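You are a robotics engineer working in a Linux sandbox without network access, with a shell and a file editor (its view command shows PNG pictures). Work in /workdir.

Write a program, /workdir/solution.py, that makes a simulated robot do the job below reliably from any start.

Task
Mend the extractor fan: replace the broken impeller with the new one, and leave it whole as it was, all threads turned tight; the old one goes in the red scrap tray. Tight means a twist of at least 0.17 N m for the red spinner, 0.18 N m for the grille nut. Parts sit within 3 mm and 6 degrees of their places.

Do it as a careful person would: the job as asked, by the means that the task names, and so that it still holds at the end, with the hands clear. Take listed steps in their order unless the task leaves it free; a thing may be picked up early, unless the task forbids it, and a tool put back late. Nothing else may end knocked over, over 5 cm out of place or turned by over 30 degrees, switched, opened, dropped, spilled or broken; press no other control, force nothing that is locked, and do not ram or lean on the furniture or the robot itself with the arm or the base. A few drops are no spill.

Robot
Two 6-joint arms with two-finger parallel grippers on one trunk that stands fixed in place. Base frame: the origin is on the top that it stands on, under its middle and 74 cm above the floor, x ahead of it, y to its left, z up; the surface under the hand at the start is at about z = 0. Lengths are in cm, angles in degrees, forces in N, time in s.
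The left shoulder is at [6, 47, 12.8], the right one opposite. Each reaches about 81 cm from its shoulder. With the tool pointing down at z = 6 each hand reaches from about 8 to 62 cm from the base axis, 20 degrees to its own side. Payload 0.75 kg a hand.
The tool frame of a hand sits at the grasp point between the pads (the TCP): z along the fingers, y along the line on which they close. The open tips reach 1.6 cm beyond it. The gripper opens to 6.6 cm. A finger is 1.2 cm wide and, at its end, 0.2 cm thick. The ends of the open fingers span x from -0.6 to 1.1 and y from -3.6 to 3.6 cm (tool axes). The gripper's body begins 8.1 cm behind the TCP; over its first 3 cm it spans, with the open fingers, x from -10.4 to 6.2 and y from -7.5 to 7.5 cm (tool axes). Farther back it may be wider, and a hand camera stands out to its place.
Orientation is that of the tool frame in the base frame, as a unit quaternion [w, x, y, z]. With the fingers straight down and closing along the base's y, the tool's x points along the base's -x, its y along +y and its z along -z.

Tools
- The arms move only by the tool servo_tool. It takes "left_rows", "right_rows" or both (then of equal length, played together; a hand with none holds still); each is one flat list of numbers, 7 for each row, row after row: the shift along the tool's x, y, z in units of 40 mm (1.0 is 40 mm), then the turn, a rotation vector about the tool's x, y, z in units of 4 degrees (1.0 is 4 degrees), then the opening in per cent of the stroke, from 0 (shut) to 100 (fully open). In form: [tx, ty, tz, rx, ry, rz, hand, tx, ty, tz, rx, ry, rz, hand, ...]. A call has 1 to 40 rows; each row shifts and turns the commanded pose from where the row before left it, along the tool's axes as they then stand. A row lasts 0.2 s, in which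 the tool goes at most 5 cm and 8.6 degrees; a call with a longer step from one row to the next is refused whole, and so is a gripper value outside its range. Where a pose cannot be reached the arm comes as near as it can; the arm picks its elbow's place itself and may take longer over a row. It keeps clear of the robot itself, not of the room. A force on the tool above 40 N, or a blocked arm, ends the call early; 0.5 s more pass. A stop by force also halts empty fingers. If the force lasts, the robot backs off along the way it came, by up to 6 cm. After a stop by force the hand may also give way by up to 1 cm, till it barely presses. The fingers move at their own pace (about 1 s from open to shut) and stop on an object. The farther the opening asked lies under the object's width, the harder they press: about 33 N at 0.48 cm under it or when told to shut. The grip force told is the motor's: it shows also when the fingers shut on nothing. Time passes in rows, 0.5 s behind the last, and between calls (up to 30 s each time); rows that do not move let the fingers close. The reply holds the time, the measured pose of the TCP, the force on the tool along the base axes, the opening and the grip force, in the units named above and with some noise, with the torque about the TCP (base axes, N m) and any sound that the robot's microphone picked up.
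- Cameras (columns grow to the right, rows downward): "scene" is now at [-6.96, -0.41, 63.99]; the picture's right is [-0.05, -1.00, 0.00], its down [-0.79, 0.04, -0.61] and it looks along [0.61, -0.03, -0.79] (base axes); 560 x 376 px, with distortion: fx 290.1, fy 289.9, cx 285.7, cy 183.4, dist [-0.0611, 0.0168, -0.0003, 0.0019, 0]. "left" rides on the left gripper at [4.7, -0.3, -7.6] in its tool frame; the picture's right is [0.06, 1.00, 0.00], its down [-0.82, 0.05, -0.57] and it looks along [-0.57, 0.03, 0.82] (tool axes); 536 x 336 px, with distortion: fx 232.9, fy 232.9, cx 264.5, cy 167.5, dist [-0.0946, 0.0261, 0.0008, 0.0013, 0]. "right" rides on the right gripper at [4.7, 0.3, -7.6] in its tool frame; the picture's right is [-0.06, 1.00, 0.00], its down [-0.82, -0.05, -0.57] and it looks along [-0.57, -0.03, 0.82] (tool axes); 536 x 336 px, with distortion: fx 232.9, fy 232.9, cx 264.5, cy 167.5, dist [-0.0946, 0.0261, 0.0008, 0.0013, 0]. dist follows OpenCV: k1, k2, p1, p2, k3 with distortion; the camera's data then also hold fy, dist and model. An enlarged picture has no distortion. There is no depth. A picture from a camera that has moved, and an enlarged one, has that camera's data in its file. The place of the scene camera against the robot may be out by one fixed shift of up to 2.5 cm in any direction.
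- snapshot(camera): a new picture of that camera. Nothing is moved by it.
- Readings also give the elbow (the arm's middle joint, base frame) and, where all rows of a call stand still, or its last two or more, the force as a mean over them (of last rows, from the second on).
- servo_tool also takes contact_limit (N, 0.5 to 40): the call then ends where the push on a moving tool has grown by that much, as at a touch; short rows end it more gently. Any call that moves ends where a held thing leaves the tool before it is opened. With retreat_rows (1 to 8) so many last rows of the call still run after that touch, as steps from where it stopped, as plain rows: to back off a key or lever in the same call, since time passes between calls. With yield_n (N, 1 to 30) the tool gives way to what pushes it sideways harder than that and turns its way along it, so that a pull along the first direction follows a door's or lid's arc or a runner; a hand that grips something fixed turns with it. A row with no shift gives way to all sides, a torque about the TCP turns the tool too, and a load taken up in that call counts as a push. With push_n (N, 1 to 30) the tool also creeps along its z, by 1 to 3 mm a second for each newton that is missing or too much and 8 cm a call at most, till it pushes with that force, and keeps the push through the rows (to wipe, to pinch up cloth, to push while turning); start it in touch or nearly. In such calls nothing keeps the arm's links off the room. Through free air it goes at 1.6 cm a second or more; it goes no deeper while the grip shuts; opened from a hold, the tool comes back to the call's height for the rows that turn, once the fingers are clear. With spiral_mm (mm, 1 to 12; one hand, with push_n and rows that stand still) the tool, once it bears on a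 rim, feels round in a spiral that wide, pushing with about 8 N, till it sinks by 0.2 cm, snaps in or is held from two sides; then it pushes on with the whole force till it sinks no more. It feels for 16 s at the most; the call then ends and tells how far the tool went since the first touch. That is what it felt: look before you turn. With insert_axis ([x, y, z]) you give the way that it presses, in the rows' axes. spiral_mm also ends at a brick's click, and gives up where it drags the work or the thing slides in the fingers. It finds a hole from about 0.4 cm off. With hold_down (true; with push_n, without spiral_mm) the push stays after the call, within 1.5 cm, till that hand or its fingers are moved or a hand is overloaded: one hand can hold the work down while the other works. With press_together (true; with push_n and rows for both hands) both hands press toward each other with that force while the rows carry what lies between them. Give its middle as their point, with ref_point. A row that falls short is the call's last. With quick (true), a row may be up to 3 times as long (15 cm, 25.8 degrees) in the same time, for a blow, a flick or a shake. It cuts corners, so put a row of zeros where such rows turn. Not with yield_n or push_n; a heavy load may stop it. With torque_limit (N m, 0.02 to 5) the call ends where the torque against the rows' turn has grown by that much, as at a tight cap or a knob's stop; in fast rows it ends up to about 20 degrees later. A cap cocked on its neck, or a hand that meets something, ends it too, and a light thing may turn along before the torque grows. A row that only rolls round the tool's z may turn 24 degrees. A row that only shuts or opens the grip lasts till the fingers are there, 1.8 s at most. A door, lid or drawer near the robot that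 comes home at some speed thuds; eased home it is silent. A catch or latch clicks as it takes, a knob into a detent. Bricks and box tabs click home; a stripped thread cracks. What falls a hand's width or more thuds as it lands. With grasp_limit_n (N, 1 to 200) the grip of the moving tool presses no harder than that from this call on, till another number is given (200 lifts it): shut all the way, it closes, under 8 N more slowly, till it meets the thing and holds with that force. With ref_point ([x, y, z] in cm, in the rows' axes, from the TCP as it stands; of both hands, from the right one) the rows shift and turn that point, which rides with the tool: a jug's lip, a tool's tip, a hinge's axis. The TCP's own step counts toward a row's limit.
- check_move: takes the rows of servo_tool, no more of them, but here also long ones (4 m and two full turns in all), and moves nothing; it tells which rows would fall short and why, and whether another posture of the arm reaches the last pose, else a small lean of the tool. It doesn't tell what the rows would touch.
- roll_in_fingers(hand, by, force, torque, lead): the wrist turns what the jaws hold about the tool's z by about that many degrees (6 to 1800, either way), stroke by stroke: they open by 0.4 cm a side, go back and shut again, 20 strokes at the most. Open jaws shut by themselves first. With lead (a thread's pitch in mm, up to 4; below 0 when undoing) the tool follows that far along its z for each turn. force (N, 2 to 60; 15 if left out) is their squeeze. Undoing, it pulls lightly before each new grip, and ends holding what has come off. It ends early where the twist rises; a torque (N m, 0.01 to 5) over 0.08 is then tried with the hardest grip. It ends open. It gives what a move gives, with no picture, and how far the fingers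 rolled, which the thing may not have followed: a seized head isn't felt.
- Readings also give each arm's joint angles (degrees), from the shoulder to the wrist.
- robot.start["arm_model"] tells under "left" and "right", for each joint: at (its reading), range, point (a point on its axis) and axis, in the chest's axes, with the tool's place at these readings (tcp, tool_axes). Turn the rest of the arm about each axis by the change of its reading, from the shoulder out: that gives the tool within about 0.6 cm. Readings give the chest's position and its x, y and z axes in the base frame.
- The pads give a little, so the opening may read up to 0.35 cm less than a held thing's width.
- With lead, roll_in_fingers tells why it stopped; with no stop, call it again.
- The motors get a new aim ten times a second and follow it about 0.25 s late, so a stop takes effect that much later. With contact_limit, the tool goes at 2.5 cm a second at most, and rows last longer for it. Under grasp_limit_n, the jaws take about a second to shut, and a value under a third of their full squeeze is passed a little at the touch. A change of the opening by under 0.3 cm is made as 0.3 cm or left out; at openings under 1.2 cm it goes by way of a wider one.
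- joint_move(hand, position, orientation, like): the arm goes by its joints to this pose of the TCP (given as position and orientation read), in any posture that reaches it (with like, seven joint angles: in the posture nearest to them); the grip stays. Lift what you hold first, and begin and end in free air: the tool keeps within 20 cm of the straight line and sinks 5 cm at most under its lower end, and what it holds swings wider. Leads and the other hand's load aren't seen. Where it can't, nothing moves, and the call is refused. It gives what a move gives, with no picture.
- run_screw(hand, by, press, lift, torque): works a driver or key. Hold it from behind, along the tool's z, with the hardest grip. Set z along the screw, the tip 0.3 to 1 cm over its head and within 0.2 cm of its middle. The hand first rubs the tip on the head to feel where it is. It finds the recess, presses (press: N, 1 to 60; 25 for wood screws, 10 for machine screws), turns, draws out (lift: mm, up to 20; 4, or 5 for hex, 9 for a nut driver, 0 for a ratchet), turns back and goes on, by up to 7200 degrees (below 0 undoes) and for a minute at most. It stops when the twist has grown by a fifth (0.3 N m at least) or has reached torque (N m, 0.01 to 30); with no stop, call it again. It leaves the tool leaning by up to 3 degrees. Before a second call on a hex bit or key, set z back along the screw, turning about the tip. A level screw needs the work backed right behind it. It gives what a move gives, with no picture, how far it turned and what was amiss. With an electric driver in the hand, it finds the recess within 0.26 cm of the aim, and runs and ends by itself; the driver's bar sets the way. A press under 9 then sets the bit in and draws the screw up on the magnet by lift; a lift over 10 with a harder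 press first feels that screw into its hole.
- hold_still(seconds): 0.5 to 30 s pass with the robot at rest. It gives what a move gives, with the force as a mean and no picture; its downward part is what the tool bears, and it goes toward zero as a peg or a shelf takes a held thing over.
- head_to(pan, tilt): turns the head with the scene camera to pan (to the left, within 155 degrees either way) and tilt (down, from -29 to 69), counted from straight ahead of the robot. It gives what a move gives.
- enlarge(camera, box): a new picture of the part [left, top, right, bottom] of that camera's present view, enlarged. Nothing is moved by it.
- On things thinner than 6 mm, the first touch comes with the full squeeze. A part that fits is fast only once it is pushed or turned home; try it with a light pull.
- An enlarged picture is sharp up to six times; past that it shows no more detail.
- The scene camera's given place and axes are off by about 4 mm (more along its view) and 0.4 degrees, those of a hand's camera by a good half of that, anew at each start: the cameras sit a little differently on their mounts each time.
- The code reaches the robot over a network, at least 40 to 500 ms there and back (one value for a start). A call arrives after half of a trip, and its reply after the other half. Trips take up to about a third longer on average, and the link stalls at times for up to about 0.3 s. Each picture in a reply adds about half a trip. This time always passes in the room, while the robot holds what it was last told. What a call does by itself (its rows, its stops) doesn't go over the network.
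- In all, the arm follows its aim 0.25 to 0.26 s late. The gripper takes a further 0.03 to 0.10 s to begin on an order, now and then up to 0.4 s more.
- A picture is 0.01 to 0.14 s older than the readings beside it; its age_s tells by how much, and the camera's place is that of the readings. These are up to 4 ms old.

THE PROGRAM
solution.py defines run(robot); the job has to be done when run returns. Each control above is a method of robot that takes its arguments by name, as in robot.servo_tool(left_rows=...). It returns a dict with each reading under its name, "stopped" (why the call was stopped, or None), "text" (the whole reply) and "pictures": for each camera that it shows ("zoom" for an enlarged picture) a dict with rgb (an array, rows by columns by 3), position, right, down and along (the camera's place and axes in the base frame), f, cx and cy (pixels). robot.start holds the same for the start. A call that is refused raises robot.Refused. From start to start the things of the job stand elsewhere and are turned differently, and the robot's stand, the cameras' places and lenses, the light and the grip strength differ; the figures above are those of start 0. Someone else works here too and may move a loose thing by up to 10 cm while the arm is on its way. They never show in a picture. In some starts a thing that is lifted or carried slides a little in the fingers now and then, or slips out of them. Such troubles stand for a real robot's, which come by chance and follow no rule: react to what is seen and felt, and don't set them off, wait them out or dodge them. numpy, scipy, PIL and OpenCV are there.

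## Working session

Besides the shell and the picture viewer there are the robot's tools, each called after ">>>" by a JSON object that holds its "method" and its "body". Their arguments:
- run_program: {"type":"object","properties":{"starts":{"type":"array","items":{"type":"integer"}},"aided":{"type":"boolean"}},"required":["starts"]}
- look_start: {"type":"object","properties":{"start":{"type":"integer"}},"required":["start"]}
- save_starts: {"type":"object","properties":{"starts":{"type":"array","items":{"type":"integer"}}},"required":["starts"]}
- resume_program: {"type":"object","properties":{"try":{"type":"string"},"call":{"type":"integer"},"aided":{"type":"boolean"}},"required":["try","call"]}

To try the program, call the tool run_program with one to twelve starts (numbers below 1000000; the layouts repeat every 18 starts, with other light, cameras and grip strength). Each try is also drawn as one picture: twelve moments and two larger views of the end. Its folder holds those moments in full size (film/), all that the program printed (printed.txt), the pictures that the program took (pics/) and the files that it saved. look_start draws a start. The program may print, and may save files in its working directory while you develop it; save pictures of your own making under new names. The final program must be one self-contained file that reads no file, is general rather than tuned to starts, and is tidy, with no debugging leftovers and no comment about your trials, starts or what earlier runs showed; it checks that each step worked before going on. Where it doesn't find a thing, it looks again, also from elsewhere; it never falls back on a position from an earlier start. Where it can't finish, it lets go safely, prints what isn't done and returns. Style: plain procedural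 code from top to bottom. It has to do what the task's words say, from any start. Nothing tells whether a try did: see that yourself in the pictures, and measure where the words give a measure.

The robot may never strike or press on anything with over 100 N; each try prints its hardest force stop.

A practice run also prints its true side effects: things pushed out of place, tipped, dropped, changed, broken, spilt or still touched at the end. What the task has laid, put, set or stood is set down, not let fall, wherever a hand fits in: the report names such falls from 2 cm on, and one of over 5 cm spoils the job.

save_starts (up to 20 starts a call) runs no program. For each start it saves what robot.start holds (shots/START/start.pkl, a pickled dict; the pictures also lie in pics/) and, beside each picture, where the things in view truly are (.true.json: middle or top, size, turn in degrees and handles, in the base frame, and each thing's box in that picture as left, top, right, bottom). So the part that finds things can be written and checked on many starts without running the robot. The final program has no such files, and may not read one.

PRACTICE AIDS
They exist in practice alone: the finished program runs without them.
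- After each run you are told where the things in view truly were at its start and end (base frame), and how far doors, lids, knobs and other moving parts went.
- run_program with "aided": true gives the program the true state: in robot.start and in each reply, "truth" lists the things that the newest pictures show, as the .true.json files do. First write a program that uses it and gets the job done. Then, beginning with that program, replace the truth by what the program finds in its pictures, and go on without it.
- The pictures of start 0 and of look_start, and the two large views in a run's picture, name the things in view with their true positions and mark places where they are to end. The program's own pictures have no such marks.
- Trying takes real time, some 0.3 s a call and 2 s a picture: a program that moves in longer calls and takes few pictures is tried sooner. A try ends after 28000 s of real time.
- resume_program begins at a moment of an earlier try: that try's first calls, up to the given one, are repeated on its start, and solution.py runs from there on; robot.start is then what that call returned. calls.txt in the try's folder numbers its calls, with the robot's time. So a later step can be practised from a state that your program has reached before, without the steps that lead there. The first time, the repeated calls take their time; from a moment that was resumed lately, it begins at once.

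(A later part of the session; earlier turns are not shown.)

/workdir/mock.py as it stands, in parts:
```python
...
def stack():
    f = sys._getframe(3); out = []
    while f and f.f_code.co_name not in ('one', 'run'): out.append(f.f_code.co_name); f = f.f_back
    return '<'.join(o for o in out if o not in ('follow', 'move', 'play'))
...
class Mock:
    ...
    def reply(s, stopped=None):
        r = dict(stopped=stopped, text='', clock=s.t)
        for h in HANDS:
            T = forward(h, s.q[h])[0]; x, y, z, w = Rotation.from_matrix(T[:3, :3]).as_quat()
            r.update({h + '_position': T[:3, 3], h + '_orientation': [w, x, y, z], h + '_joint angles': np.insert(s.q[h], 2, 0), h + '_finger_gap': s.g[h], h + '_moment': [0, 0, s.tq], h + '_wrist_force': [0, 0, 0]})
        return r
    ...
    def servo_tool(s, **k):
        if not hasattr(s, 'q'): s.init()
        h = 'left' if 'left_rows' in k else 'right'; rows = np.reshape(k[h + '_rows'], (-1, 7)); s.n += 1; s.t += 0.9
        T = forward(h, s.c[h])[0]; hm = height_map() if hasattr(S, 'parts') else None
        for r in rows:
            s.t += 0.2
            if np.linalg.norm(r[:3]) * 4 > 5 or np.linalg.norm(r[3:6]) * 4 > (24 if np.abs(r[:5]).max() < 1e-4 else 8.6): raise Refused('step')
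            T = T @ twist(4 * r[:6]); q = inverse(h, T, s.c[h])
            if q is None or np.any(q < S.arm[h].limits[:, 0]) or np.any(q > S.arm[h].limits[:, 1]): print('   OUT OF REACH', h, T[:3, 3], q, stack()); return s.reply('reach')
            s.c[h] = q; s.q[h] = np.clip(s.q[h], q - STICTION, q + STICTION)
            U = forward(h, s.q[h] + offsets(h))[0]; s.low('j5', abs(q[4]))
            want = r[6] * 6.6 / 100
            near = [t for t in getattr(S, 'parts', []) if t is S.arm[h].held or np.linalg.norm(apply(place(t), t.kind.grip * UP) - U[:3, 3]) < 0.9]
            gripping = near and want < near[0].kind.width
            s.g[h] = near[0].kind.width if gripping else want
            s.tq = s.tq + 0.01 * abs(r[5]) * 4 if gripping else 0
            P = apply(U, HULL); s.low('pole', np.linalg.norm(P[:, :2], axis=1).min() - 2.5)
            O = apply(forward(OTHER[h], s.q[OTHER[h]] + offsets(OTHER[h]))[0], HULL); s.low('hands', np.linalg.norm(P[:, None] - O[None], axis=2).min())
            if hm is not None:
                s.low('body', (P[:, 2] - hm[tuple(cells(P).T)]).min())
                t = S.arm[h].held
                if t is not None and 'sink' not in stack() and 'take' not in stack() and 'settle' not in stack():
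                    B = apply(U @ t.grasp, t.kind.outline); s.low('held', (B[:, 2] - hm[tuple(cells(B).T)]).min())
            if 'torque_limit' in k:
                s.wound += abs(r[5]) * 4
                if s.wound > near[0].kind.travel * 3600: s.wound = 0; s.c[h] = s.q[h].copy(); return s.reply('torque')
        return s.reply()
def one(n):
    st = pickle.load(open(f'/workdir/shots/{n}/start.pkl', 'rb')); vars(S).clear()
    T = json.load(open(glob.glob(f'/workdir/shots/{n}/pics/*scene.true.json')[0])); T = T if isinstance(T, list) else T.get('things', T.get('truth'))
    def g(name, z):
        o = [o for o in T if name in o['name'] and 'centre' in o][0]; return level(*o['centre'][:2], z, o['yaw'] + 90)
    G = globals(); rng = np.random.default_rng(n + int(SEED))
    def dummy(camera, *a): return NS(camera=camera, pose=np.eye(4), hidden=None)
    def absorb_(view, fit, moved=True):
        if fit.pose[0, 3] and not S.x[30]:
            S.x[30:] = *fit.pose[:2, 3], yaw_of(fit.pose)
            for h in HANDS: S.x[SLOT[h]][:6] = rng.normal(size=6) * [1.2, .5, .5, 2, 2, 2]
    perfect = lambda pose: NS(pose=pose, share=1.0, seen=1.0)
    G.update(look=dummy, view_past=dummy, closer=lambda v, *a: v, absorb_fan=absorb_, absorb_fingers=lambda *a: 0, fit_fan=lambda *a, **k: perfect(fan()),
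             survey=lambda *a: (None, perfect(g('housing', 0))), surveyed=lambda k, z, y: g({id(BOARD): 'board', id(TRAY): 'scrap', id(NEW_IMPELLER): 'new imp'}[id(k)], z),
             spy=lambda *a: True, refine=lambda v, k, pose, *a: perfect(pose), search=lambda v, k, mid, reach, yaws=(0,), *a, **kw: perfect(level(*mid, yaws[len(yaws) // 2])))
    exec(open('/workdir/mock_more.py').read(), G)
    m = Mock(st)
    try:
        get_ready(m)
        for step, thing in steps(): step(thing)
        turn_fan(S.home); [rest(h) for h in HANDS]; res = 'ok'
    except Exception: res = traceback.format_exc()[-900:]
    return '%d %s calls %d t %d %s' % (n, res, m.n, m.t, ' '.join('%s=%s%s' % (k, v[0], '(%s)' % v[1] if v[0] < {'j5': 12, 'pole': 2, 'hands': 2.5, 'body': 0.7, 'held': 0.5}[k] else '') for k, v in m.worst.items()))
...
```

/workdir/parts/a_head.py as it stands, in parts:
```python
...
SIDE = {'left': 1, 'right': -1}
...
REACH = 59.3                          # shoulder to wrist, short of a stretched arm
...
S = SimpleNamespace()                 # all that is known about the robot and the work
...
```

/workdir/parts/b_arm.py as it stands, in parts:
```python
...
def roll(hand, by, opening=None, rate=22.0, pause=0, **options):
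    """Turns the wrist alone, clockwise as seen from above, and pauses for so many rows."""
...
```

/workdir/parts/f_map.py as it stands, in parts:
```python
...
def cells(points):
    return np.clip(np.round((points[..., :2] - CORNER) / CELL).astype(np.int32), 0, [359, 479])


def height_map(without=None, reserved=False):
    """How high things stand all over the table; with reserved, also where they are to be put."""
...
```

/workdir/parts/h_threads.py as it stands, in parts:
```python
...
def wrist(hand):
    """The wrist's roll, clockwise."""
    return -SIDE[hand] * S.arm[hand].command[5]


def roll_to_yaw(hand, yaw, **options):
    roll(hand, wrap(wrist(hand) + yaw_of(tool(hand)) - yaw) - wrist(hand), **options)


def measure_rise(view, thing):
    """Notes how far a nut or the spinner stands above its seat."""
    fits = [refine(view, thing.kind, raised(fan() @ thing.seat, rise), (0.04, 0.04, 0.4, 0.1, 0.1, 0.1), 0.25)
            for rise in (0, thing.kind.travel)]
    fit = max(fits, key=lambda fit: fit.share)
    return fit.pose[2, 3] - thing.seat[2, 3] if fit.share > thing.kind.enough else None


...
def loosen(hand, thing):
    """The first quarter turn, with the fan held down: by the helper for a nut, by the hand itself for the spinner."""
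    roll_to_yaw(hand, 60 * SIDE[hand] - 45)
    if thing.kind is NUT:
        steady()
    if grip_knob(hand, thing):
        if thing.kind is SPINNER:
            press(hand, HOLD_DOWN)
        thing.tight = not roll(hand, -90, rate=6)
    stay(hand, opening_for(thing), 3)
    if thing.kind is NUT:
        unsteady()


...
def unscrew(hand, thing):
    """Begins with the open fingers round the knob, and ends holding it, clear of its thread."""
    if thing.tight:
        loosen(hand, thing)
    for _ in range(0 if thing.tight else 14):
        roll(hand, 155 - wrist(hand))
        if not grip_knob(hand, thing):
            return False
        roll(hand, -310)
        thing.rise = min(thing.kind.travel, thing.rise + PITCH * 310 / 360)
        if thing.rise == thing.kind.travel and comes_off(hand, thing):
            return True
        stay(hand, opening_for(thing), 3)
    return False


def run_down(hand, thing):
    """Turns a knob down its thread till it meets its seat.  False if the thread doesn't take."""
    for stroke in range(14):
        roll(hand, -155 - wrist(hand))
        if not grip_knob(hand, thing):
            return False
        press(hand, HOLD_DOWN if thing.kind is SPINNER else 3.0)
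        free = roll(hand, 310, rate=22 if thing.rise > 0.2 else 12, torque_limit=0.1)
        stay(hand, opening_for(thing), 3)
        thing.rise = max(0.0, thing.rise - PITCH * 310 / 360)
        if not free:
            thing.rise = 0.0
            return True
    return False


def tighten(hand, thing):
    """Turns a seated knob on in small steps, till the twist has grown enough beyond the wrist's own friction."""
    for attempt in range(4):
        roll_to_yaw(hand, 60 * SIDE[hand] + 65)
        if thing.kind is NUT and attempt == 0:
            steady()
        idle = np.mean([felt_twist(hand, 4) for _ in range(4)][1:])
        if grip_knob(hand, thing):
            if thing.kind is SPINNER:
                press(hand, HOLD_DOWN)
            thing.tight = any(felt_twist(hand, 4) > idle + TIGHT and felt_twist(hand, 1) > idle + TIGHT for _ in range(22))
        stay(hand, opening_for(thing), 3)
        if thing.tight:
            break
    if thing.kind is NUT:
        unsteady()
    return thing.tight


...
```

```bash
cd /workdir && cat > mock_more.py <<'E'
if os.environ.get('TR'):
    def _w(name):
        f=globals()[name]
        def g(*a,**k):
            r=f(*a,**k); print(name,[getattr(x,'name',x) for x in a if not isinstance(x,np.ndarray)], r if not isinstance(r,np.ndarray) else r[:3,3]); return r
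        globals()[name]=g
    for _n in os.environ['TR'].split(','): _w(_n)
E
TR=take,mount,set_down,sink,shut,reach_round OMP_NUM_THREADS=1 python3 mock.py 7 | tail -30
```

```text
sink ['left', np.float64(2.1956877102712022)] -0.0012650926525301642
reach_round ['left', 'new impeller'] True
shut ['left', 'new impeller'] True
take ['left', 'new impeller'] True
sink ['left', np.float64(4.350046194557563)] 0.14548004665733938
mount ['left', 'new impeller'] True
reach_round ['left', 'spinner'] False
take ['left', 'spinner'] False
reach_round ['left', 'spinner'] False
take ['left', 'spinner'] False
reach_round ['left', 'spinner'] False
take ['left', 'spinner'] False
reach_round ['left', 'spinner'] False
take ['left', 'spinner'] False
reach_round ['left', 'spinner'] False
take ['left', 'spinner'] False
reach_round ['left', 'spinner'] False
take ['left', 'spinner'] False
reach_round ['left', 'spinner'] False
take ['left', 'spinner'] False
reach_round ['left', 'spinner'] False
take ['left', 'spinner'] False
7 Traceback (most recent call last):
  File "/workdir/mock.py", line 72, in one
    for step, thing in steps(): step(thing)
                                ~~~~^^^^^^^
  File "<string>", line 1421, in install
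  File "<string>", line 1182, in carry
Trouble: the spinner could not be brought to its place
 calls 335 t 819 j5=40.5 pole=5.0 hands=3.6 body=1.5 held=-0.6(set_down<g<carry<scrap)
```

```bash
cd /workdir && python3 - <<'E'
s=open('mock.py').read()
s=s.replace("""            if 'torque_limit' in k:""","""            if 'contact_limit' in k:
                t = S.arm[h].held
                if t is not None and 'set_down' in stack():
                    p = (U @ t.grasp)[:3, 3]; floor = hm[tuple(cells(p))]
                    if p[2] < (1.1 if floor == np.float32(2.9) else floor) + 0.08: s.c[h] = s.q[h].copy(); return s.reply('contact')
                if 'steady' in stack() and U[2, 3] < 10.75: s.c[h] = s.q[h].copy(); return s.reply('contact')
            if 'torque_limit' in k:""")
open('mock.py','w').write(s)
E
time OMP_NUM_THREADS=1 OPENBLAS_NUM_THREADS=1 python3 mock.py
```

```text
   OUT OF REACH left [30.7 -0.2  6.8] [  61.4   39.3   61.2    2.7   78.9 -176.1] roll<felt_twist<tighten<install
   OUT OF REACH left [30.7 -0.2  6.8] [  61.4   39.3   61.2    2.7   78.9 -176.1] roll<felt_twist<tighten<install
   OUT OF REACH left [30.7 -0.2  6.8] [  61.4   39.3   61.2    2.7   78.9 -176.1] roll<felt_twist<tighten<install
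   OUT OF REACH left [30.7 -0.2  6.8] [  61.4   39.3   61.2    2.7   78.9 -176.1] roll<felt_twist<tighten<install
   OUT OF REACH left [30.6  0.   5.8] [  61.4   39.9   62.1    2.6   78.4 -176.1] roll<felt_twist<<genexpr><tighten<install
   OUT OF REACH left [30.6  0.   5.8] [  61.4   39.9   62.1    2.6   78.4 -176.1] roll<felt_twist<<genexpr><tighten<install
   OUT OF REACH left [30.6  0.   5.8] [  61.4   39.9   62.1    2.6   78.4 -176.1] roll<felt_twist<<genexpr><tighten<install
   OUT OF REACH left [30.6  0.   5.8] [  61.4   39.9   62.1    2.6   78.4 -176.1] roll<felt_twist<<genexpr><tighten<install
   OUT OF REACH left [30.6  0.   5.8] [  61.4   39.9   62.1    2.6   78.4 -176.1] roll<felt_twist<<genexpr><tighten<install
   OUT OF REACH left [30.6  0.   5.8] [  61.4   39.9   62.1    2.6   78.4 -176.1] roll<felt_twist<<genexpr><tighten<install
   OUT OF REACH left [30.6  0.   5.8] [  61.4   39.9   62.1    2.6   78.4 -176.1] roll<felt_twist<<genexpr><tighten<install
   OUT OF REACH left [30.6  0.   5.8] [  61.4   39.9   62.1    2.6   78.4 -176.1] roll<felt_twist<<genexpr><tighten<install
   OUT OF REACH left [30.6  0.   5.8] [  61.4   39.9   62.1    2.6   78.4 -176.1] roll<felt_twist<<genexpr><tighten<install
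   OUT OF REACH left [30.6  0.   5.8] [  61.4   39.9   62.1    2.6   78.4 -176.1] roll<felt_twist<<genexpr><tighten<install
   OUT OF REACH left [30.6  0.   5.8] [  61.4   39.9   62.1    2.6   78.4 -176.1] roll<felt_twist<<genexpr><tighten<install
   OUT OF REACH left [30.6  0.   5.8] [  61.4   39.9   62.1    2.6   78.4 -176.1] roll<felt_twist<<genexpr><tighten<install
   OUT OF REACH left [30.6  0.   5.8] [  61.4   39.9   62.1    2.6   78.4 -176.1] roll<felt_twist<<genexpr><tighten<install
   OUT OF REACH left [30.6  0.   5.8] [  61.4   39.9   62.1    2.6   78.4 -176.1] roll<felt_twist<<genexpr><tighten<install
   OUT OF REACH left [30.6  0.   5.8] [  61.4   39.9   62.1    2.6   78.4 -176.1] roll<felt_twist<<genexpr><tighten<install
   OUT OF REACH left [30.6  0.   5.8] [  61.4   39.9   62.1    2.6   78.4 -176.1] roll<felt_twist<<genexpr><tighten<install
   OUT OF REACH left [30.6  0.   5.8] [  61.4   39.9   62.1    2.6   78.4 -176.1] roll<felt_twist<<genexpr><tighten<install
   OUT OF REACH left [30.6  0.   5.8] [  61.4   39.9   62.1    2.6   78.4 -176.1] roll<felt_twist<<genexpr><tighten<install
   OUT OF REACH left [30.6  0.   5.8] [  61.4   39.9   62.1    2.6   78.4 -176.1] roll<felt_twist<<genexpr><tighten<install
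   OUT OF REACH left [30.6  0.   5.8] [  61.4   39.9   62.1    2.6   78.4 -176.1] roll<felt_twist<<genexpr><tighten<install
   OUT OF REACH left [30.6  0.   5.8] [  61.4   39.9   62.1    2.6   78.4 -176.1] roll<felt_twist<<genexpr><tighten<install
   OUT OF REACH left [30.6  0.   5.8] [  61.4   39.9   62.1    2.6   78.4 -176.1] roll<felt_twist<<genexpr><tighten<install
   OUT OF REACH left [30.6  0.   5.8] [  61.4   39.9   62.1    2.6   78.4 -176.4] roll<felt_twist<tighten<install
   OUT OF REACH left [30.6  0.   5.8] [  61.4   39.9   62.1    2.6   78.4 -176.4] roll<felt_twist<tighten<install
   OUT OF REACH left [30.6  0.   5.8] [  61.4   39.9   62.1    2.6   78.4 -176.4] roll<felt_twist<tighten<install
   OUT OF REACH left [30.6  0.   5.8] [  61.4   39.9   62.1    2.6   78.4 -176.4] roll<felt_twist<tighten<install
   OUT OF REACH left [30.5  0.1  5.4] [  61.4   40.2   62.4    2.6   78.3 -176.4] roll<felt_twist<<genexpr><tighten<install
   OUT OF REACH left [30.5  0.1  5.4] [  61.4   40.2   62.4    2.6   78.3 -176.4] roll<felt_twist<<genexpr><tighten<install
   OUT OF REACH left [30.5  0.1  5.4] [  61.4   40.2   62.4    2.6   78.3 -176.4] roll<felt_twist<<genexpr><tighten<install
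   OUT OF REACH left [30.5  0.1  5.4] [  61.4   40.2   62.4    2.6   78.3 -176.4] roll<felt_twist<<genexpr><tighten<install
   OUT OF REACH left [30.5  0.1  5.4] [  61.4   40.2   62.4    2.6   78.3 -176.4] roll<felt_twist<<genexpr><tighten<install
   OUT OF REACH left [30.5  0.1  5.4] [  61.4   40.2   62.4    2.6   78.3 -176.4] roll<felt_twist<<genexpr><tighten<install
   OUT OF REACH left [30.5  0.1  5.4] [  61.4   40.2   62.4    2.6   78.3 -176.4] roll<felt_twist<<genexpr><tighten<install
   OUT OF REACH left [30.5  0.1  5.4] [  61.4   40.2   62.4    2.6   78.3 -176.4] roll<felt_twist<<genexpr><tighten<install
   OUT OF REACH left [30.5  0.1  5.4] [  61.4   40.2   62.4    2.6   78.3 -176.4] roll<felt_twist<<genexpr><tighten<install
   OUT OF REACH left [30.5  0.1  5.4] [  61.4   40.2   62.4    2.6   78.3 -176.4] roll<felt_twist<<genexpr><tighten<install
   OUT OF REACH left [30.5  0.1  5.4] [  61.4   40.2   62.4    2.6   78.3 -176.4] roll<felt_twist<<genexpr><tighten<install
   OUT OF REACH left [30.5  0.1  5.4] [  61.4   40.2   62.4    2.6   78.3 -176.4] roll<felt_twist<<genexpr><tighten<install
   OUT OF REACH left [30.5  0.1  5.4] [  61.4   40.2   62.4    2.6   78.3 -176.4] roll<felt_twist<<genexpr><tighten<install
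   OUT OF REACH left [30.5  0.1  5.4] [  61.4   40.2   62.4    2.6   78.3 -176.4] roll<felt_twist<<genexpr><tighten<install
   OUT OF REACH left [30.5  0.1  5.4] [  61.4   40.2   62.4    2.6   78.3 -176.4] roll<felt_twist<<genexpr><tighten<install
   OUT OF REACH left [30.5  0.1  5.4] [  61.4   40.2   62.4    2.6   78.3 -176.4] roll<felt_twist<<genexpr><tighten<install
   OUT OF REACH left [30.5  0.1  5.4] [  61.4   40.2   62.4    2.6   78.3 -176.4] roll<felt_twist<<genexpr><tighten<install
   OUT OF REACH left [30.5  0.1  5.4] [  61.4   40.2   62.4    2.6   78.3 -176.4] roll<felt_twist<<genexpr><tighten<install
   OUT OF REACH left [30.5  0.1  5.4] [  61.4   40.2   62.4    2.6   78.3 -176.4] roll<felt_twist<<genexpr><tighten<install
   OUT OF REACH left [30.5  0.1  5.4] [  61.4   40.2   62.4    2.6   78.3 -176.4] roll<felt_twist<<genexpr><tighten<install
   OUT OF REACH left [30.5  0.1  5.4] [  61.4   40.2   62.4    2.6   78.3 -176.4] roll<felt_twist<<genexpr><tighten<install
   OUT OF REACH left [30.5  0.1  5.4] [  61.4   40.2   62.4    2.6   78.3 -176.4] roll<felt_twist<<genexpr><tighten<install
   OUT OF REACH left [30.5  0.1  5.4] [  61.4   40.2   62.4    2.6   78.3 -176.4] roll<felt_twist<tighten<install
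   OUT OF REACH left [30.5  0.1  5.4] [  61.4   40.2   62.4    2.6   78.3 -176.4] roll<felt_twist<tighten<install
   OUT OF REACH left [30.5  0.1  5.4] [  61.4   40.2   62.4    2.6   78.3 -176.4] roll<felt_twist<tighten<install
   OUT OF REACH left [30.5  0.1  5.4] [  61.4   40.2   62.4    2.6   78.3 -176.4] roll<felt_twist<tighten<install
   OUT OF REACH left [30.5  0.1  5.4] [  61.4   40.2   62.4    2.6   78.3 -176.4] roll<felt_twist<<genexpr><tighten<install
   OUT OF REACH left [30.5  0.1  5.4] [  61.4   40.2   62.4    2.6   78.3 -176.4] roll<felt_twist<<genexpr><tighten<install
   OUT OF REACH left [30.5  0.1  5.4] [  61.4   40.2   62.4    2.6   78.3 -176.4] roll<felt_twist<<genexpr><tighten<install
   OUT OF REACH left [30.5  0.1  5.4] [  61.4   40.2   62.4    2.6   78.3 -176.4] roll<felt_twist<<genexpr><tighten<install
   OUT OF REACH left [30.5  0.1  5.4] [  61.4   40.2   62.4    2.6   78.3 -176.4] roll<felt_twist<<genexpr><tighten<install
   OUT OF REACH left [30.5  0.1  5.4] [  61.4   40.2   62.4    2.6   78.3 -176.4] roll<felt_twist<<genexpr><tighten<install
   OUT OF REACH left [30.5  0.1  5.4] [  61.4   40.2   62.4    2.6   78.3 -176.4] roll<felt_twist<<genexpr><tighten<install
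   OUT OF REACH left [30.5  0.1  5.4] [  61.4   40.2   62.4    2.6   78.3 -176.4] roll<felt_twist<<genexpr><tighten<install
   OUT OF REACH left [30.5  0.1  5.4] [  61.4   40.2   62.4    2.6   78.3 -176.4] roll<felt_twist<<genexpr><tighten<install
   OUT OF REACH left [30.5  0.1  5.4] [  61.4   40.2   62.4    2.6   78.3 -176.4] roll<felt_twist<<genexpr><tighten<install
   OUT OF REACH left [30.5  0.1  5.4] [  61.4   40.2   62.4    2.6   78.3 -176.4] roll<felt_twist<<genexpr><tighten<install
   OUT OF REACH   OUT OF REACH left [35.4  3.2  6.4] [  56.2   41.    59.1   -0.2   82.7 -179.4] roll<roll_to_yaw<tighten<install
   OUT OF REACH left [35.2  3.4  5.4] [  56.2   41.6   59.9   -0.2   82.2 -176.5] roll<felt_twist<<genexpr><tighten<install
   OUT OF REACH left [35.2  3.4  5.4] [  56.2   41.6   59.9   -0.2   82.2 -176.5] roll<felt_twist<<genexpr><tighten<install
   OUT OF REACH left [35.2  3.4  5.4] [  56.2   41.6   59.9   -0.2   82.2 -176.5] roll<felt_twist<<genexpr><tighten<install
   OUT OF REACH left [35.2  3.4  5.4] [  56.2   41.6   59.9   -0.2   82.2 -176.5] roll<felt_twist<<genexpr><tighten<install
   OUT OF REACH left [35.2  3.4  5.4] [  56.2   41.6   59.9   -0.2   82.2 -176.5] roll<felt_twist<<genexpr><tighten<install
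   OUT OF REACH left [35.2  3.4  5.4] [  56.2   41.6   59.9   -0.2   82.2 -176.5] roll<felt_twist<<genexpr><tighten<install
   OUT OF REACH left [35.2  3.4  5.4] [  56.2   41.6   59.9   -0.2   82.2 -176.5] roll<felt_twist<<genexpr><tighten<install
   OUT OF REACH left [35.2  3.4  5.4] [  56.2   41.6   59.9   -0.2   82.2 -176.5] roll<felt_twist<<genexpr><tighten<install
   OUT OF REACH left [35.2  3.4  5.4] [  56.2   41.6   59.9   -0.2   82.2 -176.5] roll<felt_twist<<genexpr><tighten<install
   OUT OF REACH left [35.2  3.4  5.4] [  56.2   41.6   59.9   -0.2   82.2 -176.5] roll<felt_twist<<genexpr><tighten<install
   OUT OF REACH left [35.2  3.4  5.4] [  56.2   41.6   59.9   -0.2   82.2 -176.5] roll<felt_twist<<genexpr><tighten<install
   OUT OF REACH left [35.2  3.4  5.4] [  56.2   41.6   59.9   -0.2   82.2 -176.5] roll<felt_twist<<genexpr><tighten<install
   OUT OF REACH left [35.2  3.4  5.4] [  56.2   41.6   59.9   -0.2   82.2 -176.5] roll<felt_twist<<genexpr><tighten<install
   OUT OF REACH left [35.2  3.4  5.4] [  56.2   41.6   59.9   -0.2   82.2 -176.5] roll<felt_twist<<genexpr><tighten<install
   OUT OF REACH left [35.2  3.4  5.4] [  56.2   41.6   59.9   -0.2   82.2 -176.5] roll<felt_twist<<genexpr><tighten<install
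   OUT OF REACH left [35.2  3.4  5.4] [  56.2   41.6   59.9   -0.2   82.2 -176.5] roll<felt_twist<<genexpr><tighten<install
   OUT OF REACH left [35.2  3.4  5.4] [  56.2   41.6   59.9   -0.2   82.2 -176.5] roll<felt_twist<<genexpr><tighten<install
   OUT OF REACH left [35.2  3.4  5.4] [  56.2   41.6   59.9   -0.2   82.2 -176.5] roll<felt_twist<<genexpr><tighten<install
   OUT OF REACH left [35.2  3.4  5.4] [  56.2   41.6   59.9   -0.2   82.2 -176.5] roll<felt_twist<<genexpr><tighten<install
   OUT OF REACH left [35.2  3.4  5.4] [  56.2   41.6   59.9   -0.2   82.2 -176.5] roll<felt_twist<<genexpr><tighten<install
   OUT OF REACH left [35.2  3.4  5.4] [  56.2   41.6   59.9   -0.2   82.2 -176.5] roll<felt_twist<<genexpr><tighten<install
   OUT OF REACH left [35.2  3.4  5.4] [  56.2   41.6   59.9   -0.2   82.2 -176.5] roll<felt_twist<<genexpr><tighten<install
   OUT OF REACH left [35.2  3.4  5.4] [  56.2   41.6   59.9   -0.2   82.2 -179.7] roll<roll_to_yaw<tighten<install
   OUT OF REACH left [35.2  3.4  5.4] [  56.2   41.6   59.9   -0.2   82.2 -176.5] roll<felt_twist<tighten<install
   OUT OF REACH left [35.2  3.4  5.4] [  56.2   41.6   59.9   -0.2   82.2 -176.5] roll<felt_twist<tighten<install
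   OUT OF REACH left [35.2  3.4  5.4] [  56.2   41.6   59.9   -0.2   82.2 -176.5] roll<felt_twist<tighten<install
   OUT OF REACH left [35.2  3.4  5.4] [  56.2   41.6   59.9   -0.2   82.2 -176.5] roll<felt_twist<tighten<install
   OUT OF REACH left [35.2  3.5  5. ] [  56.2   41.8   60.2   -0.2   82.1 -176.5] roll<felt_twist<<genexpr><tighten<install
   OUT OF REACH left [35.2  3.5  5. ] [  56.2   41.8   60.2   -0.2   82.1 -176.5] roll<felt_twist<<genexpr><tighten<install
   OUT OF REACH left [35.2  3.5  5. ] [  56.2   41.8   60.2   -0.2   82.1 -176.5] roll<felt_twist<<genexpr><tighten<install
   OUT OF REACH left [35.2  3.5  5. ] [  56.2   41.8   60.2   -0.2   82.1 -176.5] roll<felt_twist<<genexpr><tighten<install
   OUT OF REACH left [35.2  3.5  5. ] [  56.2   41.8   60.2   -0.2   82.1 -176.5] roll<felt_twist<<genexpr><tighten<install
   OUT OF REACH left [35.2  3.5  5. ] [  56.2   41.8   60.2   -0.2   82.1 -176.5] roll<felt_twist<<genexpr><tighten<install
   OUT OF REACH left [35.2  3.5  5. ] [  56.2   41.8   60.2   -0.2   82.1 -176.5] roll<felt_twist<<genexpr><tighten<install
   OUT OF REACH left [35.2  3.5  5. ] [  56.2   41.8   60.2   -0.2   82.1 -176.5] roll<felt_twist<<genexpr><tighten<install
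   OUT OF REACH left [35.2  3.5  5. ] [  56.2   41.8   60.2   -0.2   82.1 -176.5] roll<felt_twist<<genexpr><tighten<install
   OUT OF REACH left [35.2  3.5  5. ] [  56.2   41.8   60.2   -0.2   82.1 -176.5] roll<felt_twist<<genexpr><tighten<install
   OUT OF REACH left [35.2  3.5  5. ] [  56.2   41.8   60.2   -0.2   82.1 -176.5] roll<felt_twist<<genexpr><tighten<install
   OUT OF REACH left [35.2  3.5  5. ] [  56.2   41.8   60.2   -0.2   82.1 -176.5] roll<felt_twist<<genexpr><tighten<install
   OUT OF REACH left [35.2  3.5  5. ] [  56.2   41.8   60.2   -0.2   82.1 -176.5] roll<felt_twist<<genexpr><tighten<install
   OUT OF REACH left [35.2  3.5  5. ] [  56.2   41.8   60.2   -0.2   82.1 -176.5] roll<felt_twist<<genexpr><tighten<install
   OUT OF REACH left [35.2  3.5  5. ] [  56.2   41.8   60.2   -0.2   82.1 -176.5] roll<felt_twist<<genexpr><tighten<install
   OUT OF REACH left [35.2  3.5  5. ] [  56.2   41.8   60.2   -0.2   82.1 -176.5] roll<felt_twist<<genexpr><tighten<install
   OUT OF REACH left [35.2  3.5  5. ] [  56.2   41.8   60.2   -0.2   82.1 -176.5] roll<felt_twist<<genexpr><tighten<install
   OUT OF REACH left [35.2  3.5  5. ] [  56.2   41.8   60.2   -0.2   82.1 -176.5] roll<felt_twist<<genexpr><tighten<install
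   OUT OF REACH left [35.2  3.5  5. ] [  56.2   41.8   60.2   -0.2   82.1 -176.5] roll<felt_twist<<genexpr><tighten<install
   OUT OF REACH left [35.2  3.5  5. ] [  56.2   41.8   60.2   -0.2   82.1 -176.5] roll<felt_twist<<genexpr><tighten<install
   OUT OF REACH left [35.2  3.5  5. ] [  56.2   41.8   60.2   -0.2   82.1 -176.5] roll<felt_twist<<genexpr><tighten<install
   OUT OF REACH left [35.2  3.5  5. ] [  56.2   41.8   60.2   -0.2   82.1 -176.5] roll<felt_twist<<genexpr><tighten<install
   OUT OF REACH left [35.2  3.5  5. ] [  56.2   41.8   60.2   -0.2   82.1 -179.7] roll<roll_to_yaw<tighten<install
   OUT OF REACH left [35.2  3.5  5. ] [  56.2   41.8   60.2   -0.2   82.1 -176.5] roll<felt_twist<tighten<install
   OUT OF REACH left [35.2  3.5  5. ] [  56.2   41.8   60.2   -0.2   82.1 -176.5] roll<felt_twist<tighten<install
   OUT OF REACH left [35.2  3.5  5. ] [  56.2   41.8   60.2   -0.2   82.1 -176.5] roll<felt_twist<tighten<install
   OUT OF REACH left [35.2  3.5  5. ] [  56.2   41.8   60.2   -0.2   82.1 -176.5] roll<felt_twist<tighten<install
   OUT OF REACH left [35.2  3.5  5. ] [  56.2   41.8   60.2   -0.2   82.1 -176.5] roll<felt_twist<<genexpr><tighten<install
< truncated lines 124-897 >
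... 32.6   77.2    5.9   74.8 -175.1] roll<felt_twist<<genexpr><tighten<install
   OUT OF REACH left [20.8  1.5  4.9] [  69.6   32.6   77.2    5.9   74.8 -175.1] roll<felt_twist<<genexpr><tighten<install
   OUT OF REACH left [20.8  1.5  4.9] [  69.6   32.6   77.2    5.9   74.8 -175.1] roll<felt_twist<<genexpr><tighten<install
   OUT OF REACH left [20.8  1.5  4.9] [  69.6   32.6   77.2    5.9   74.8 -175.1] roll<felt_twist<<genexpr><tighten<install
   OUT OF REACH left [20.8  1.5  4.9] [  69.6   32.6   77.2    5.9   74.8 -175.1] roll<felt_twist<<genexpr><tighten<install
   OUT OF REACH left [20.8  1.5  4.9] [  69.6   32.6   77.2    5.9   74.8 -175.1] roll<felt_twist<<genexpr><tighten<install
   OUT OF REACH left [20.8  1.5  4.9] [  69.6   32.6   77.2    5.9   74.8 -175.1] roll<felt_twist<<genexpr><tighten<install
   OUT OF REACH left [20.8  1.5  4.9] [  69.6   32.6   77.2    5.9   74.8 -175.1] roll<felt_twist<<genexpr><tighten<install
   OUT OF REACH left [20.8  1.5  4.9] [  69.6   32.6   77.2    5.9   74.8 -175.1] roll<felt_twist<<genexpr><tighten<install
   OUT OF REACH left [20.8  1.5  4.9] [  69.6   32.6   77.2    5.9   74.8 -175.1] roll<felt_twist<<genexpr><tighten<install
   OUT OF REACH left [20.8  1.5  4.9] [  69.6   32.6   77.2    5.9   74.8 -175.1] roll<felt_twist<<genexpr><tighten<install
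   OUT OF REACH left [20.8  1.5  4.9] [  69.6   32.6   77.2    5.9   74.8 -175.1] roll<felt_twist<<genexpr><tighten<install
   OUT OF REACH left [20.8  1.5  4.9] [  69.6   32.6   77.2    5.9   74.8 -175.1] roll<felt_twist<<genexpr><tighten<install
   OUT OF REACH left [20.8  1.5  4.9] [  69.6   32.6   77.2    5.9   74.8 -175.1] roll<felt_twist<<genexpr><tighten<install
   OUT OF REACH left [20.8  1.5  4.9] [  69.6   32.6   77.2    5.9   74.8 -175.1] roll<felt_twist<<genexpr><tighten<install
   OUT OF REACH left [20.8  1.5  4.9] [  69.6   32.6   77.2    5.9   74.8 -175.1] roll<felt_twist<<genexpr><tighten<install
   OUT OF REACH left [20.8  1.5  4.9] [  69.6   32.6   77.2    5.9   74.8 -175.1] roll<felt_twist<<genexpr><tighten<install
   OUT OF REACH left [20.8  1.5  4.9] [  69.6   32.6   77.2    5.9   74.8 -175.1] roll<felt_twist<<genexpr><tighten<install
   OUT OF REACH left [20.8  1.5  4.9] [  69.6   32.6   77.2    5.9   74.8 -175.1] roll<felt_twist<<genexpr><tighten<install
   OUT OF REACH left [20.8  1.5  4.9] [  69.6   32.6   77.2    5.9   74.8 -175.1] roll<felt_twist<<genexpr><tighten<install
   OUT OF REACH left [20.8  1.5  4.9] [  69.6   32.6   77.2    5.9   74.8 -175.1] roll<felt_twist<<genexpr><tighten<install
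   OUT OF REACH left [20.8  1.5  4.9] [  69.6   32.6   77.2    5.9   74.8 -175.4] roll<felt_twist<tighten<install
   OUT OF REACH left [20.8  1.5  4.9] [  69.6   32.6   77.2    5.9   74.8 -175.4] roll<felt_twist<tighten<install
   OUT OF REACH left [20.8  1.5  4.9] [  69.6   32.6   77.2    5.9   74.8 -175.4] roll<felt_twist<tighten<install
   OUT OF REACH left [20.8  1.7  4.5] [  69.6   32.8   77.6    5.9   74.7 -175.4] roll<felt_twist<<genexpr><tighten<install
   OUT OF REACH left [20.8  1.7  4.5] [  69.6   32.8   77.6    5.9   74.7 -175.4] roll<felt_twist<<genexpr><tighten<install
   OUT OF REACH left [20.8  1.7  4.5] [  69.6   32.8   77.6    5.9   74.7 -175.4] roll<felt_twist<<genexpr><tighten<install
   OUT OF REACH left [20.8  1.7  4.5] [  69.6   32.8   77.6    5.9   74.7 -175.4] roll<felt_twist<<genexpr><tighten<install
   OUT OF REACH left [20.8  1.7  4.5] [  69.6   32.8   77.6    5.9   74.7 -175.4] roll<felt_twist<<genexpr><tighten<install
   OUT OF REACH left [20.8  1.7  4.5] [  69.6   32.8   77.6    5.9   74.7 -175.4] roll<felt_twist<<genexpr><tighten<install
   OUT OF REACH left [20.8  1.7  4.5] [  69.6   32.8   77.6    5.9   74.7 -175.4] roll<felt_twist<<genexpr><tighten<install
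   OUT OF REACH left [20.8  1.7  4.5] [  69.6   32.8   77.6    5.9   74.7 -175.4] roll<felt_twist<<genexpr><tighten<install
   OUT OF REACH left [20.8  1.7  4.5] [  69.6   32.8   77.6    5.9   74.7 -175.4] roll<felt_twist<<genexpr><tighten<install
   OUT OF REACH left [20.8  1.7  4.5] [  69.6   32.8   77.6    5.9   74.7 -175.4] roll<felt_twist<<genexpr><tighten<install
   OUT OF REACH left [20.8  1.7  4.5] [  69.6   32.8   77.6    5.9   74.7 -175.4] roll<felt_twist<<genexpr><tighten<install
   OUT OF REACH left [20.8  1.7  4.5] [  69.6   32.8   77.6    5.9   74.7 -175.4] roll<felt_twist<<genexpr><tighten<install
   OUT OF REACH left [20.8  1.7  4.5] [  69.6   32.8   77.6    5.9   74.7 -175.4] roll<felt_twist<<genexpr><tighten<install
   OUT OF REACH left [20.8  1.7  4.5] [  69.6   32.8   77.6    5.9   74.7 -175.4] roll<felt_twist<<genexpr><tighten<install
   OUT OF REACH left [20.8  1.7  4.5] [  69.6   32.8   77.6    5.9   74.7 -175.4] roll<felt_twist<<genexpr><tighten<install
   OUT OF REACH left [20.8  1.7  4.5] [  69.6   32.8   77.6    5.9   74.7 -175.4] roll<felt_twist<<genexpr><tighten<install
   OUT OF REACH left [20.8  1.7  4.5] [  69.6   32.8   77.6    5.9   74.7 -175.4] roll<felt_twist<<genexpr><tighten<install
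   OUT OF REACH left [20.8  1.7  4.5] [  69.6   32.8   77.6    5.9   74.7 -175.4] roll<felt_twist<<genexpr><tighten<install0 Traceback (most recent call last):
  File "/workdir/mock.py", line 78, in one
    for step, thing in steps(): step(thing)
                                ~~~~^^^^^^^
  File "<string>", line 1421, in install
  File "<string>", line 1173, in carry
  File "<string>", line 1099, in take
  File "<string>", line 1070, in reach_round
  File "<string>", line 946, in find_fan
  File "<string>", line 941, in overlook
  File "<string>", line 910, in travel
  File "<string>", line 284, in move
  File "<string>", line 270, in line
Trouble: the left hand cannot reach [35.  3. 15.]
 calls 480 t 979 pole=4.6 hands=3.5 j5=53.0 body=-3.0(press<steady<loosen<unscrew<take<carry<remove) held=-0.6(set_down<carry<scrap)
1 Traceback (most recent call last):
  File "/workdir/mock.py", line 78, in one
    for step, thing in steps(): step(thing)
                                ~~~~^^^^^^^
  File "<string>", line 1421, in install
  File "<string>", line 1173, in carry
  File "<string>", line 1099, in take
  File "<string>", line 1070, in reach_round
  File "<string>", line 946, in find_fan
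  File "<string>", line 941, in overlook
  File "<string>", line 910, in travel
  File "<string>", line 284, in move
  File "<string>", line 270, in line
Trouble: the left hand cannot reach [31.  1. 15.]
 calls 442 t 905 pole=4.5 hands=3.6 j5=41.4 body=-7.0(press<steady<loosen<unscrew<take<carry<remove) held=-0.6(set_down<carry<scrap)
2 ok calls 618 t 1419 pole=4.6 hands=3.5 j5=39.6 body=-4.8(press<steady<tighten<install) held=-0.6(set_down<carry<scrap)
3 Traceback (most recent call last):
  File "/workdir/mock.py", line 78, in one
    for step, thing in steps(): step(thing)
                                ~~~~^^^^^^^
  File "<string>", line 1421, in install
  File "<string>", line 1173, in carry
  File "<string>", line 1099, in take
  File "<string>", line 1070, in reach_round
  File "<string>", line 946, in find_fan
  File "<string>", line 941, in overlook
  File "<string>", line 910, in travel
  File "<string>", line 284, in move
  File "<string>", line 270, in line
Trouble: the left hand cannot reach [27. 16. 15.]
 calls 494 t 1027 j5=47.3 pole=4.7 hands=3.6 body=-3.2(press<steady<loosen<unscrew<take<carry<remove) held=-0.6(set_down<carry<scrap)
4 ok calls 620 t 1415 pole=3.8 hands=3.5 j5=54.4 body=-3.3(stay<unsteady<loosen<unscrew<take<carry<remove) held=-0.6(set_down<carry<scrap)
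5 ok calls 636 t 1464 j5=41.0 pole=6.2 hands=3.6 body=-2.5(press<steady<loosen<unscrew<take<carry<remove) held=-0.6(set_down<carry<scrap)
6 Traceback (most recent call last):
  File "/workdir/mock.py", line 78, in one
    for step, thing in steps(): step(thing)
                                ~~~~^^^^^^^
  File "<string>", line 1421, in install
  File "<string>", line 1173, in carry
  File "<string>", line 1099, in take
  File "<string>", line 1070, in reach_round
  File "<string>", line 946, in find_fan
  File "<string>", line 941, in overlook
  File "<string>", line 910, in travel
  File "<string>", line 284, in move
  File "<string>", line 270, in line
Trouble: the left hand cannot reach [29.  9. 15.]
 calls 477 t 974 j5=41.2 pole=5.5 hands=3.6 body=-0.1(press<steady<loosen<unscrew<take<carry<remove) held=-0.6(set_down<carry<scrap)
7 Traceback (most recent call last):
  File "/workdir/mock.py", line 78, in one
    for step, thing in steps(): step(thing)
                                ~~~~^^^^^^^
  File "<string>", line 1425, in install
  File "<string>", line 1318, in run_down
  File "<string>", line 317, in roll
  File "<string>", line 227, in play
  File "/workdir/mock.py", line 57, in servo_tool
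    if s.wound > near[0].kind.travel * 3600: s.wound = 0; s.c[h] = s.q[h].copy(); return s.reply('torque')
                 ~~~~^^^
IndexError: list index out of range
 calls 344 t 826 j5=44.1 pole=5.0 hands=3.6 body=1.8 held=-0.6(set_down<carry<scrap)
8 Traceback (most recent call last):
  File "/workdir/mock.py", line 78, in one
    for step, thing in steps(): step(thing)
                                ~~~~^^^^^^^
  File "<string>", line 1421, in install
  File "<string>", line 1173, in carry
  File "<string>", line 1099, in take
  File "<string>", line 1070, in reach_round
  File "<string>", line 946, in find_fan
  File "<string>", line 941, in overlook
  File "<string>", line 910, in travel
  File "<string>", line 284, in move
  File "<string>", line 270, in line
Trouble: the left hand cannot reach [31.  5. 15.]
 calls 477 t 980 pole=5.2 hands=3.6 j5=47.9 body=-5.6(press<steady<loosen<unscrew<take<carry<remove) held=-0.6(set_down<carry<scrap)
9 Traceback (most recent call last):
  File "/workdir/mock.py", line 78, in one
    for step, thing in steps(): step(thing)
                                ~~~~^^^^^^^
  File "<string>", line 1404, in remove
  File "<string>", line 1182, in carry
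Trouble: the spinner could not be brought to its place
 calls 316 t 751 pole=3.8 hands=3.7 j5=40.8 body=2.0 held=1.2
10 Traceback (most recent call last):
  File "/workdir/mock.py", line 78, in one
    for step, thing in steps(): step(thing)
                                ~~~~^^^^^^^
  File "<string>", line 1421, in install
  File "<string>", line 1173, in carry
  File "<string>", line 1099, in take
  File "<string>", line 1070, in reach_round
  File "<string>", line 946, in find_fan
  File "<string>", line 941, in overlook
  File "<string>", line 910, in travel
  File "<string>", line 284, in move
  File "<string>", line 270, in line
Trouble: the left hand cannot reach [28.  9. 15.]
 calls 477 t 974 j5=43.7 pole=5.4 hands=3.6 body=1.6 held=-0.6(set_down<carry<scrap)
11 Traceback (most recent call last):
  File "/workdir/mock.py", line 78, in one
    for step, thing in steps(): step(thing)
                                ~~~~^^^^^^^
  File "<string>", line 1421, in install
  File "<string>", line 1173, in carry
  File "<string>", line 1099, in take
  File "<string>", line 1070, in reach_round
  File "<string>", line 946, in find_fan
  File "<string>", line 941, in overlook
  File "<string>", line 910, in travel
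  File "<string>", line 284, in move
  File "<string>", line 270, in line
Trouble: the left hand cannot reach [29.  5. 15.]
 calls 477 t 993 pole=5.6 hands=3.6 j5=43.9 body=-0.6(press<steady<loosen<unscrew<take<carry<remove) held=-0.6(set_down<carry<scrap)
12 Traceback (most recent call last):
  File "/workdir/mock.py", line 78, in one
    for step, thing in steps(): step(thing)
                                ~~~~^^^^^^^
  File "<string>", line 1421, in install
  File "<string>", line 1173, in carry
  File "<string>", line 1099, in take
  File "<string>", line 1070, in reach_round
  File "<string>", line 946, in find_fan
  File "<string>", line 941, in overlook
  File "<string>", line 910, in travel
  File "<string>", line 284, in move
  File "<string>", line 270, in line
Trouble: the left hand cannot reach [36.  3. 15.]
 calls 477 t 975 pole=4.6 hands=3.5 j5=48.4 body=-6.7(press<steady<loosen<unscrew<take<carry<remove) held=-0.6(set_down<carry<scrap)
13 Traceback (most recent call last):
  File "/workdir/mock.py", line 78, in one
    for step, thing in steps(): step(thing)
                                ~~~~^^^^^^^
  File "<string>", line 1421, in install
  File "<string>", line 1173, in carry
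  File "<string>", line 1099, in take
  File "<string>", line 1070, in reach_round
  File "<string>", line 946, in find_fan
  File "<string>", line 941, in overlook
  File "<string>", line 910, in travel
  File "<string>", line 284, in move
  File "<string>", line 270, in line
Trouble: the left hand cannot reach [21.  4. 15.]
 calls 441 t 911 pole=3.8 hands=3.7 j5=40.6 body=0.7 held=-0.6(set_down<carry<scrap)
14 Traceback (most recent call last):
  File "/workdir/mock.py", line 78, in one
    for step, thing in steps(): step(thing)
                                ~~~~^^^^^^^
  File "<string>", line 1421, in install
  File "<string>", line 1173, in carry
  File "<string>", line 1099, in take
  File "<string>", line 1070, in reach_round
  File "<string>", line 946, in find_fan
  File "<string>", line 941, in overlook
  File "<string>", line 910, in travel
  File "<string>", line 284, in move
  File "<string>", line 270, in line
Trouble: the left hand cannot reach [22.  1. 15.]
 calls 441 t 914 pole=3.1 hands=3.7 j5=41.2 body=0.7 held=-0.6(set_down<carry<scrap)
15 Traceback (most recent call last):
  File "/workdir/mock.py", line 78, in one
    for step, thing in steps(): step(thing)
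                                ~~~~^^^^^^^
  File "<string>", line 1425, in install
  File "<string>", line 1318, in run_down
  File "<string>", line 317, in roll
  File "<string>", line 227, in play
  File "/workdir/mock.py", line 57, in servo_tool
    if s.wound > near[0].kind.travel * 3600: s.wound = 0; s.c[h] = s.q[h].copy(); return s.reply('torque')
                 ~~~~^^^
IndexError: list index out of range
 calls 310 t 750 pole=4.3 hands=3.6 j5=42.1 body=1.4 held=-0.6(set_down<carry<scrap)
16 ok calls 619 t 1427 pole=7.7 hands=3.6 j5=39.9 body=-3.4(press<steady<loosen<unscrew<take<carry<remove) held=-0.6(set_down<carry<scrap)
17 Traceback (most recent call last):
  File "/workdir/mock.py", line 78, in one
    for step, thing in steps(): step(thing)
                                ~~~~^^^^^^^
  File "<string>", line 1425, in install
  File "<string>", line 1318, in run_down
  File "<string>", line 317, in roll
  File "<string>", line 227, in play
  File "/workdir/mock.py", line 57, in servo_tool
    if s.wound > near[0].kind.travel * 3600: s.wound = 0; s.c[h] = s.q[h].copy(); return s.reply('torque')
                 ~~~~^^^
IndexError: list index out of range
 calls 346 t 817 j5=47.2 pole=4.8 hands=3.6 body=-5.9(press<steady<loosen<unscrew<take<carry<remove) held=-0.6(set_down<carry<scrap)
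real	5m49.017s
user	9m4.457s
sys	2m8.499s
```

```bash
cd /workdir && python3 - <<'E'
s=open('mock.py').read()
s=s.replace("print('   OUT OF REACH', h, T[:3, 3], q, stack()); return s.reply('reach')","raise Exception('OUT OF REACH %s %s %s' % (h, T[:3, 3], q))")
s=s.replace("    exec(open('/workdir/mock_more.py')","    G['press'] = lambda *a: True\n    exec(open('/workdir/mock_more.py')")
s=s.replace("except Exception: res = traceback.format_exc()[-900:]","except Exception as e: res = repr(e) + ' ' + '>'.join(f.name for f in traceback.extract_tb(e.__traceback__))")
s=s.replace("hm = height_map() if hasattr(S, 'parts') else None","hm = height_map() if hasattr(S, 'parts') and (len(rows) > 2 or 'contact_limit' in k) and np.abs(rows[:, :3]).max() > 0.02 else None")
s=s.replace("if 'contact_limit' in k:\n                t =","if 'contact_limit' in k and hm is not None:\n                t =")
open('mock.py','w').write(s)
p='parts/h_threads.py'; s=open(p).read()
a=s.index("def roll_to_yaw"); b=s.index("def measure_rise")
s=s[:a]+'''def roll_to(hand, angle):
    roll(hand, angle - wrist(hand))


'''+s[b:]
s=s.replace("roll_to_yaw(hand, 60 * SIDE[hand] - 45)","roll_to(hand, 45 - 110 * SIDE[hand])           # the hand's motor stays away from the helper")
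s=s.replace("roll_to_yaw(hand, 60 * SIDE[hand] + 65)","roll_to(hand, -50 - 110 * SIDE[hand])")
s=s.replace("roll(hand, 155 - wrist(hand))","roll_to(hand, 155)").replace("roll(hand, -155 - wrist(hand))","roll_to(hand, -155)")
open(p,'w').write(s)
E
python3 - <<'E'
import json,glob
for s in (0,1,7):
    T=json.load(open(glob.glob(f'/workdir/shots/{s}/pics/*scene.true.json')[0])); T=T if isinstance(T,list) else T.get('things',T.get('truth'))
    for o in T:
        if 'leaflet' in o['name'] or 'board' in o['name'] or 'laundry' in o['name']: print(s,{k:v for k,v in o.items() if k!='box'})
E
(OMP_NUM_THREADS=1 OPENBLAS_NUM_THREADS=1 python3 mock.py 0 1 9 12 14 17 2>&1 | cut -c1-400)
```

```text
0 {'name': 'grey work board', 'centre': [32.5, -1.8, 0.8], 'size': [72.0, 28.0, 1.5], 'yaw': -90.0, 'tilt': 0, 'foot_top_z': [0.0, 1.5]}
0 {'name': 'leaflet', 'centre': [57.5, 7.5, 13.3], 'size': [42.0, 19.3, 26.5], 'yaw': -90.0, 'tilt': 0, 'foot_top_z': [0.0, 26.5]}
0 {'name': 'white laundry tray', 'centre': [38.0, 47.5, 2.3], 'size': [24.5, 22.5, 4.5], 'yaw': -90.0, 'tilt': 0, 'foot_top_z': [0.0, 4.5]}
1 {'name': 'grey work board', 'centre': [26.8, 1.3, 0.8], 'size': [72.0, 28.0, 1.5], 'yaw': -91.0, 'tilt': 0, 'foot_top_z': [0.0, 1.5]}
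1 {'name': 'leaflet', 'centre': [52.5, 12.5, 13.3], 'size': [42.0, 19.3, 26.5], 'yaw': -90.0, 'tilt': 0, 'foot_top_z': [0.0, 26.5]}
7 {'name': 'grey work board', 'centre': [27.5, 3.2, 0.8], 'size': [72.0, 28.0, 1.5], 'yaw': -90.0, 'tilt': 0, 'foot_top_z': [0.0, 1.5]}
7 {'name': 'leaflet', 'centre': [52.5, 12.5, 13.3], 'size': [42.0, 19.3, 26.5], 'yaw': -90.0, 'tilt': 0, 'foot_top_z': [0.0, 26.5]}
7 {'name': 'white laundry tray', 'centre': [33.0, 52.5, 2.3], 'size': [24.5, 22.5, 4.5], 'yaw': -90.0, 'tilt': 0, 'foot_top_z': [0.0, 4.5]}
0 ok calls 613 t 1421 pole=4.1 hands=3.5 j5=53.0 body=-2.5(sink<steady<loosen<unscrew<take<carry<remove) held=-0.6(set_down<carry<scrap)
1 ok calls 574 t 1352 pole=4.5 hands=3.5 j5=41.4 body=-5.4(sink<steady<tighten<install) held=-0.6(set_down<carry<scrap)
9 ok calls 573 t 1346 pole=3.8 hands=3.5 j5=40.8 body=-3.5(travel<overlook<find<reach_round<take<carry<install) held=-0.6(set_down<carry<scrap)
12 ok calls 610 t 1417 pole=3.6 hands=3.5 j5=48.4 body=-5.5(sink<steady<loosen<unscrew<take<carry<remove) held=-0.6(set_down<carry<scrap)
14 ok calls 574 t 1357 pole=3.1 hands=3.5 j5=41.3 body=-3.5(travel<overlook<find<reach_round<take<carry<install) held=-0.6(set_down<carry<scrap)
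17 ok calls 609 t 1418 j5=47.2 pole=4.8 hands=3.6 body=-3.8(sink<steady<tighten<install) held=-0.6(set_down<carry<scrap)
```

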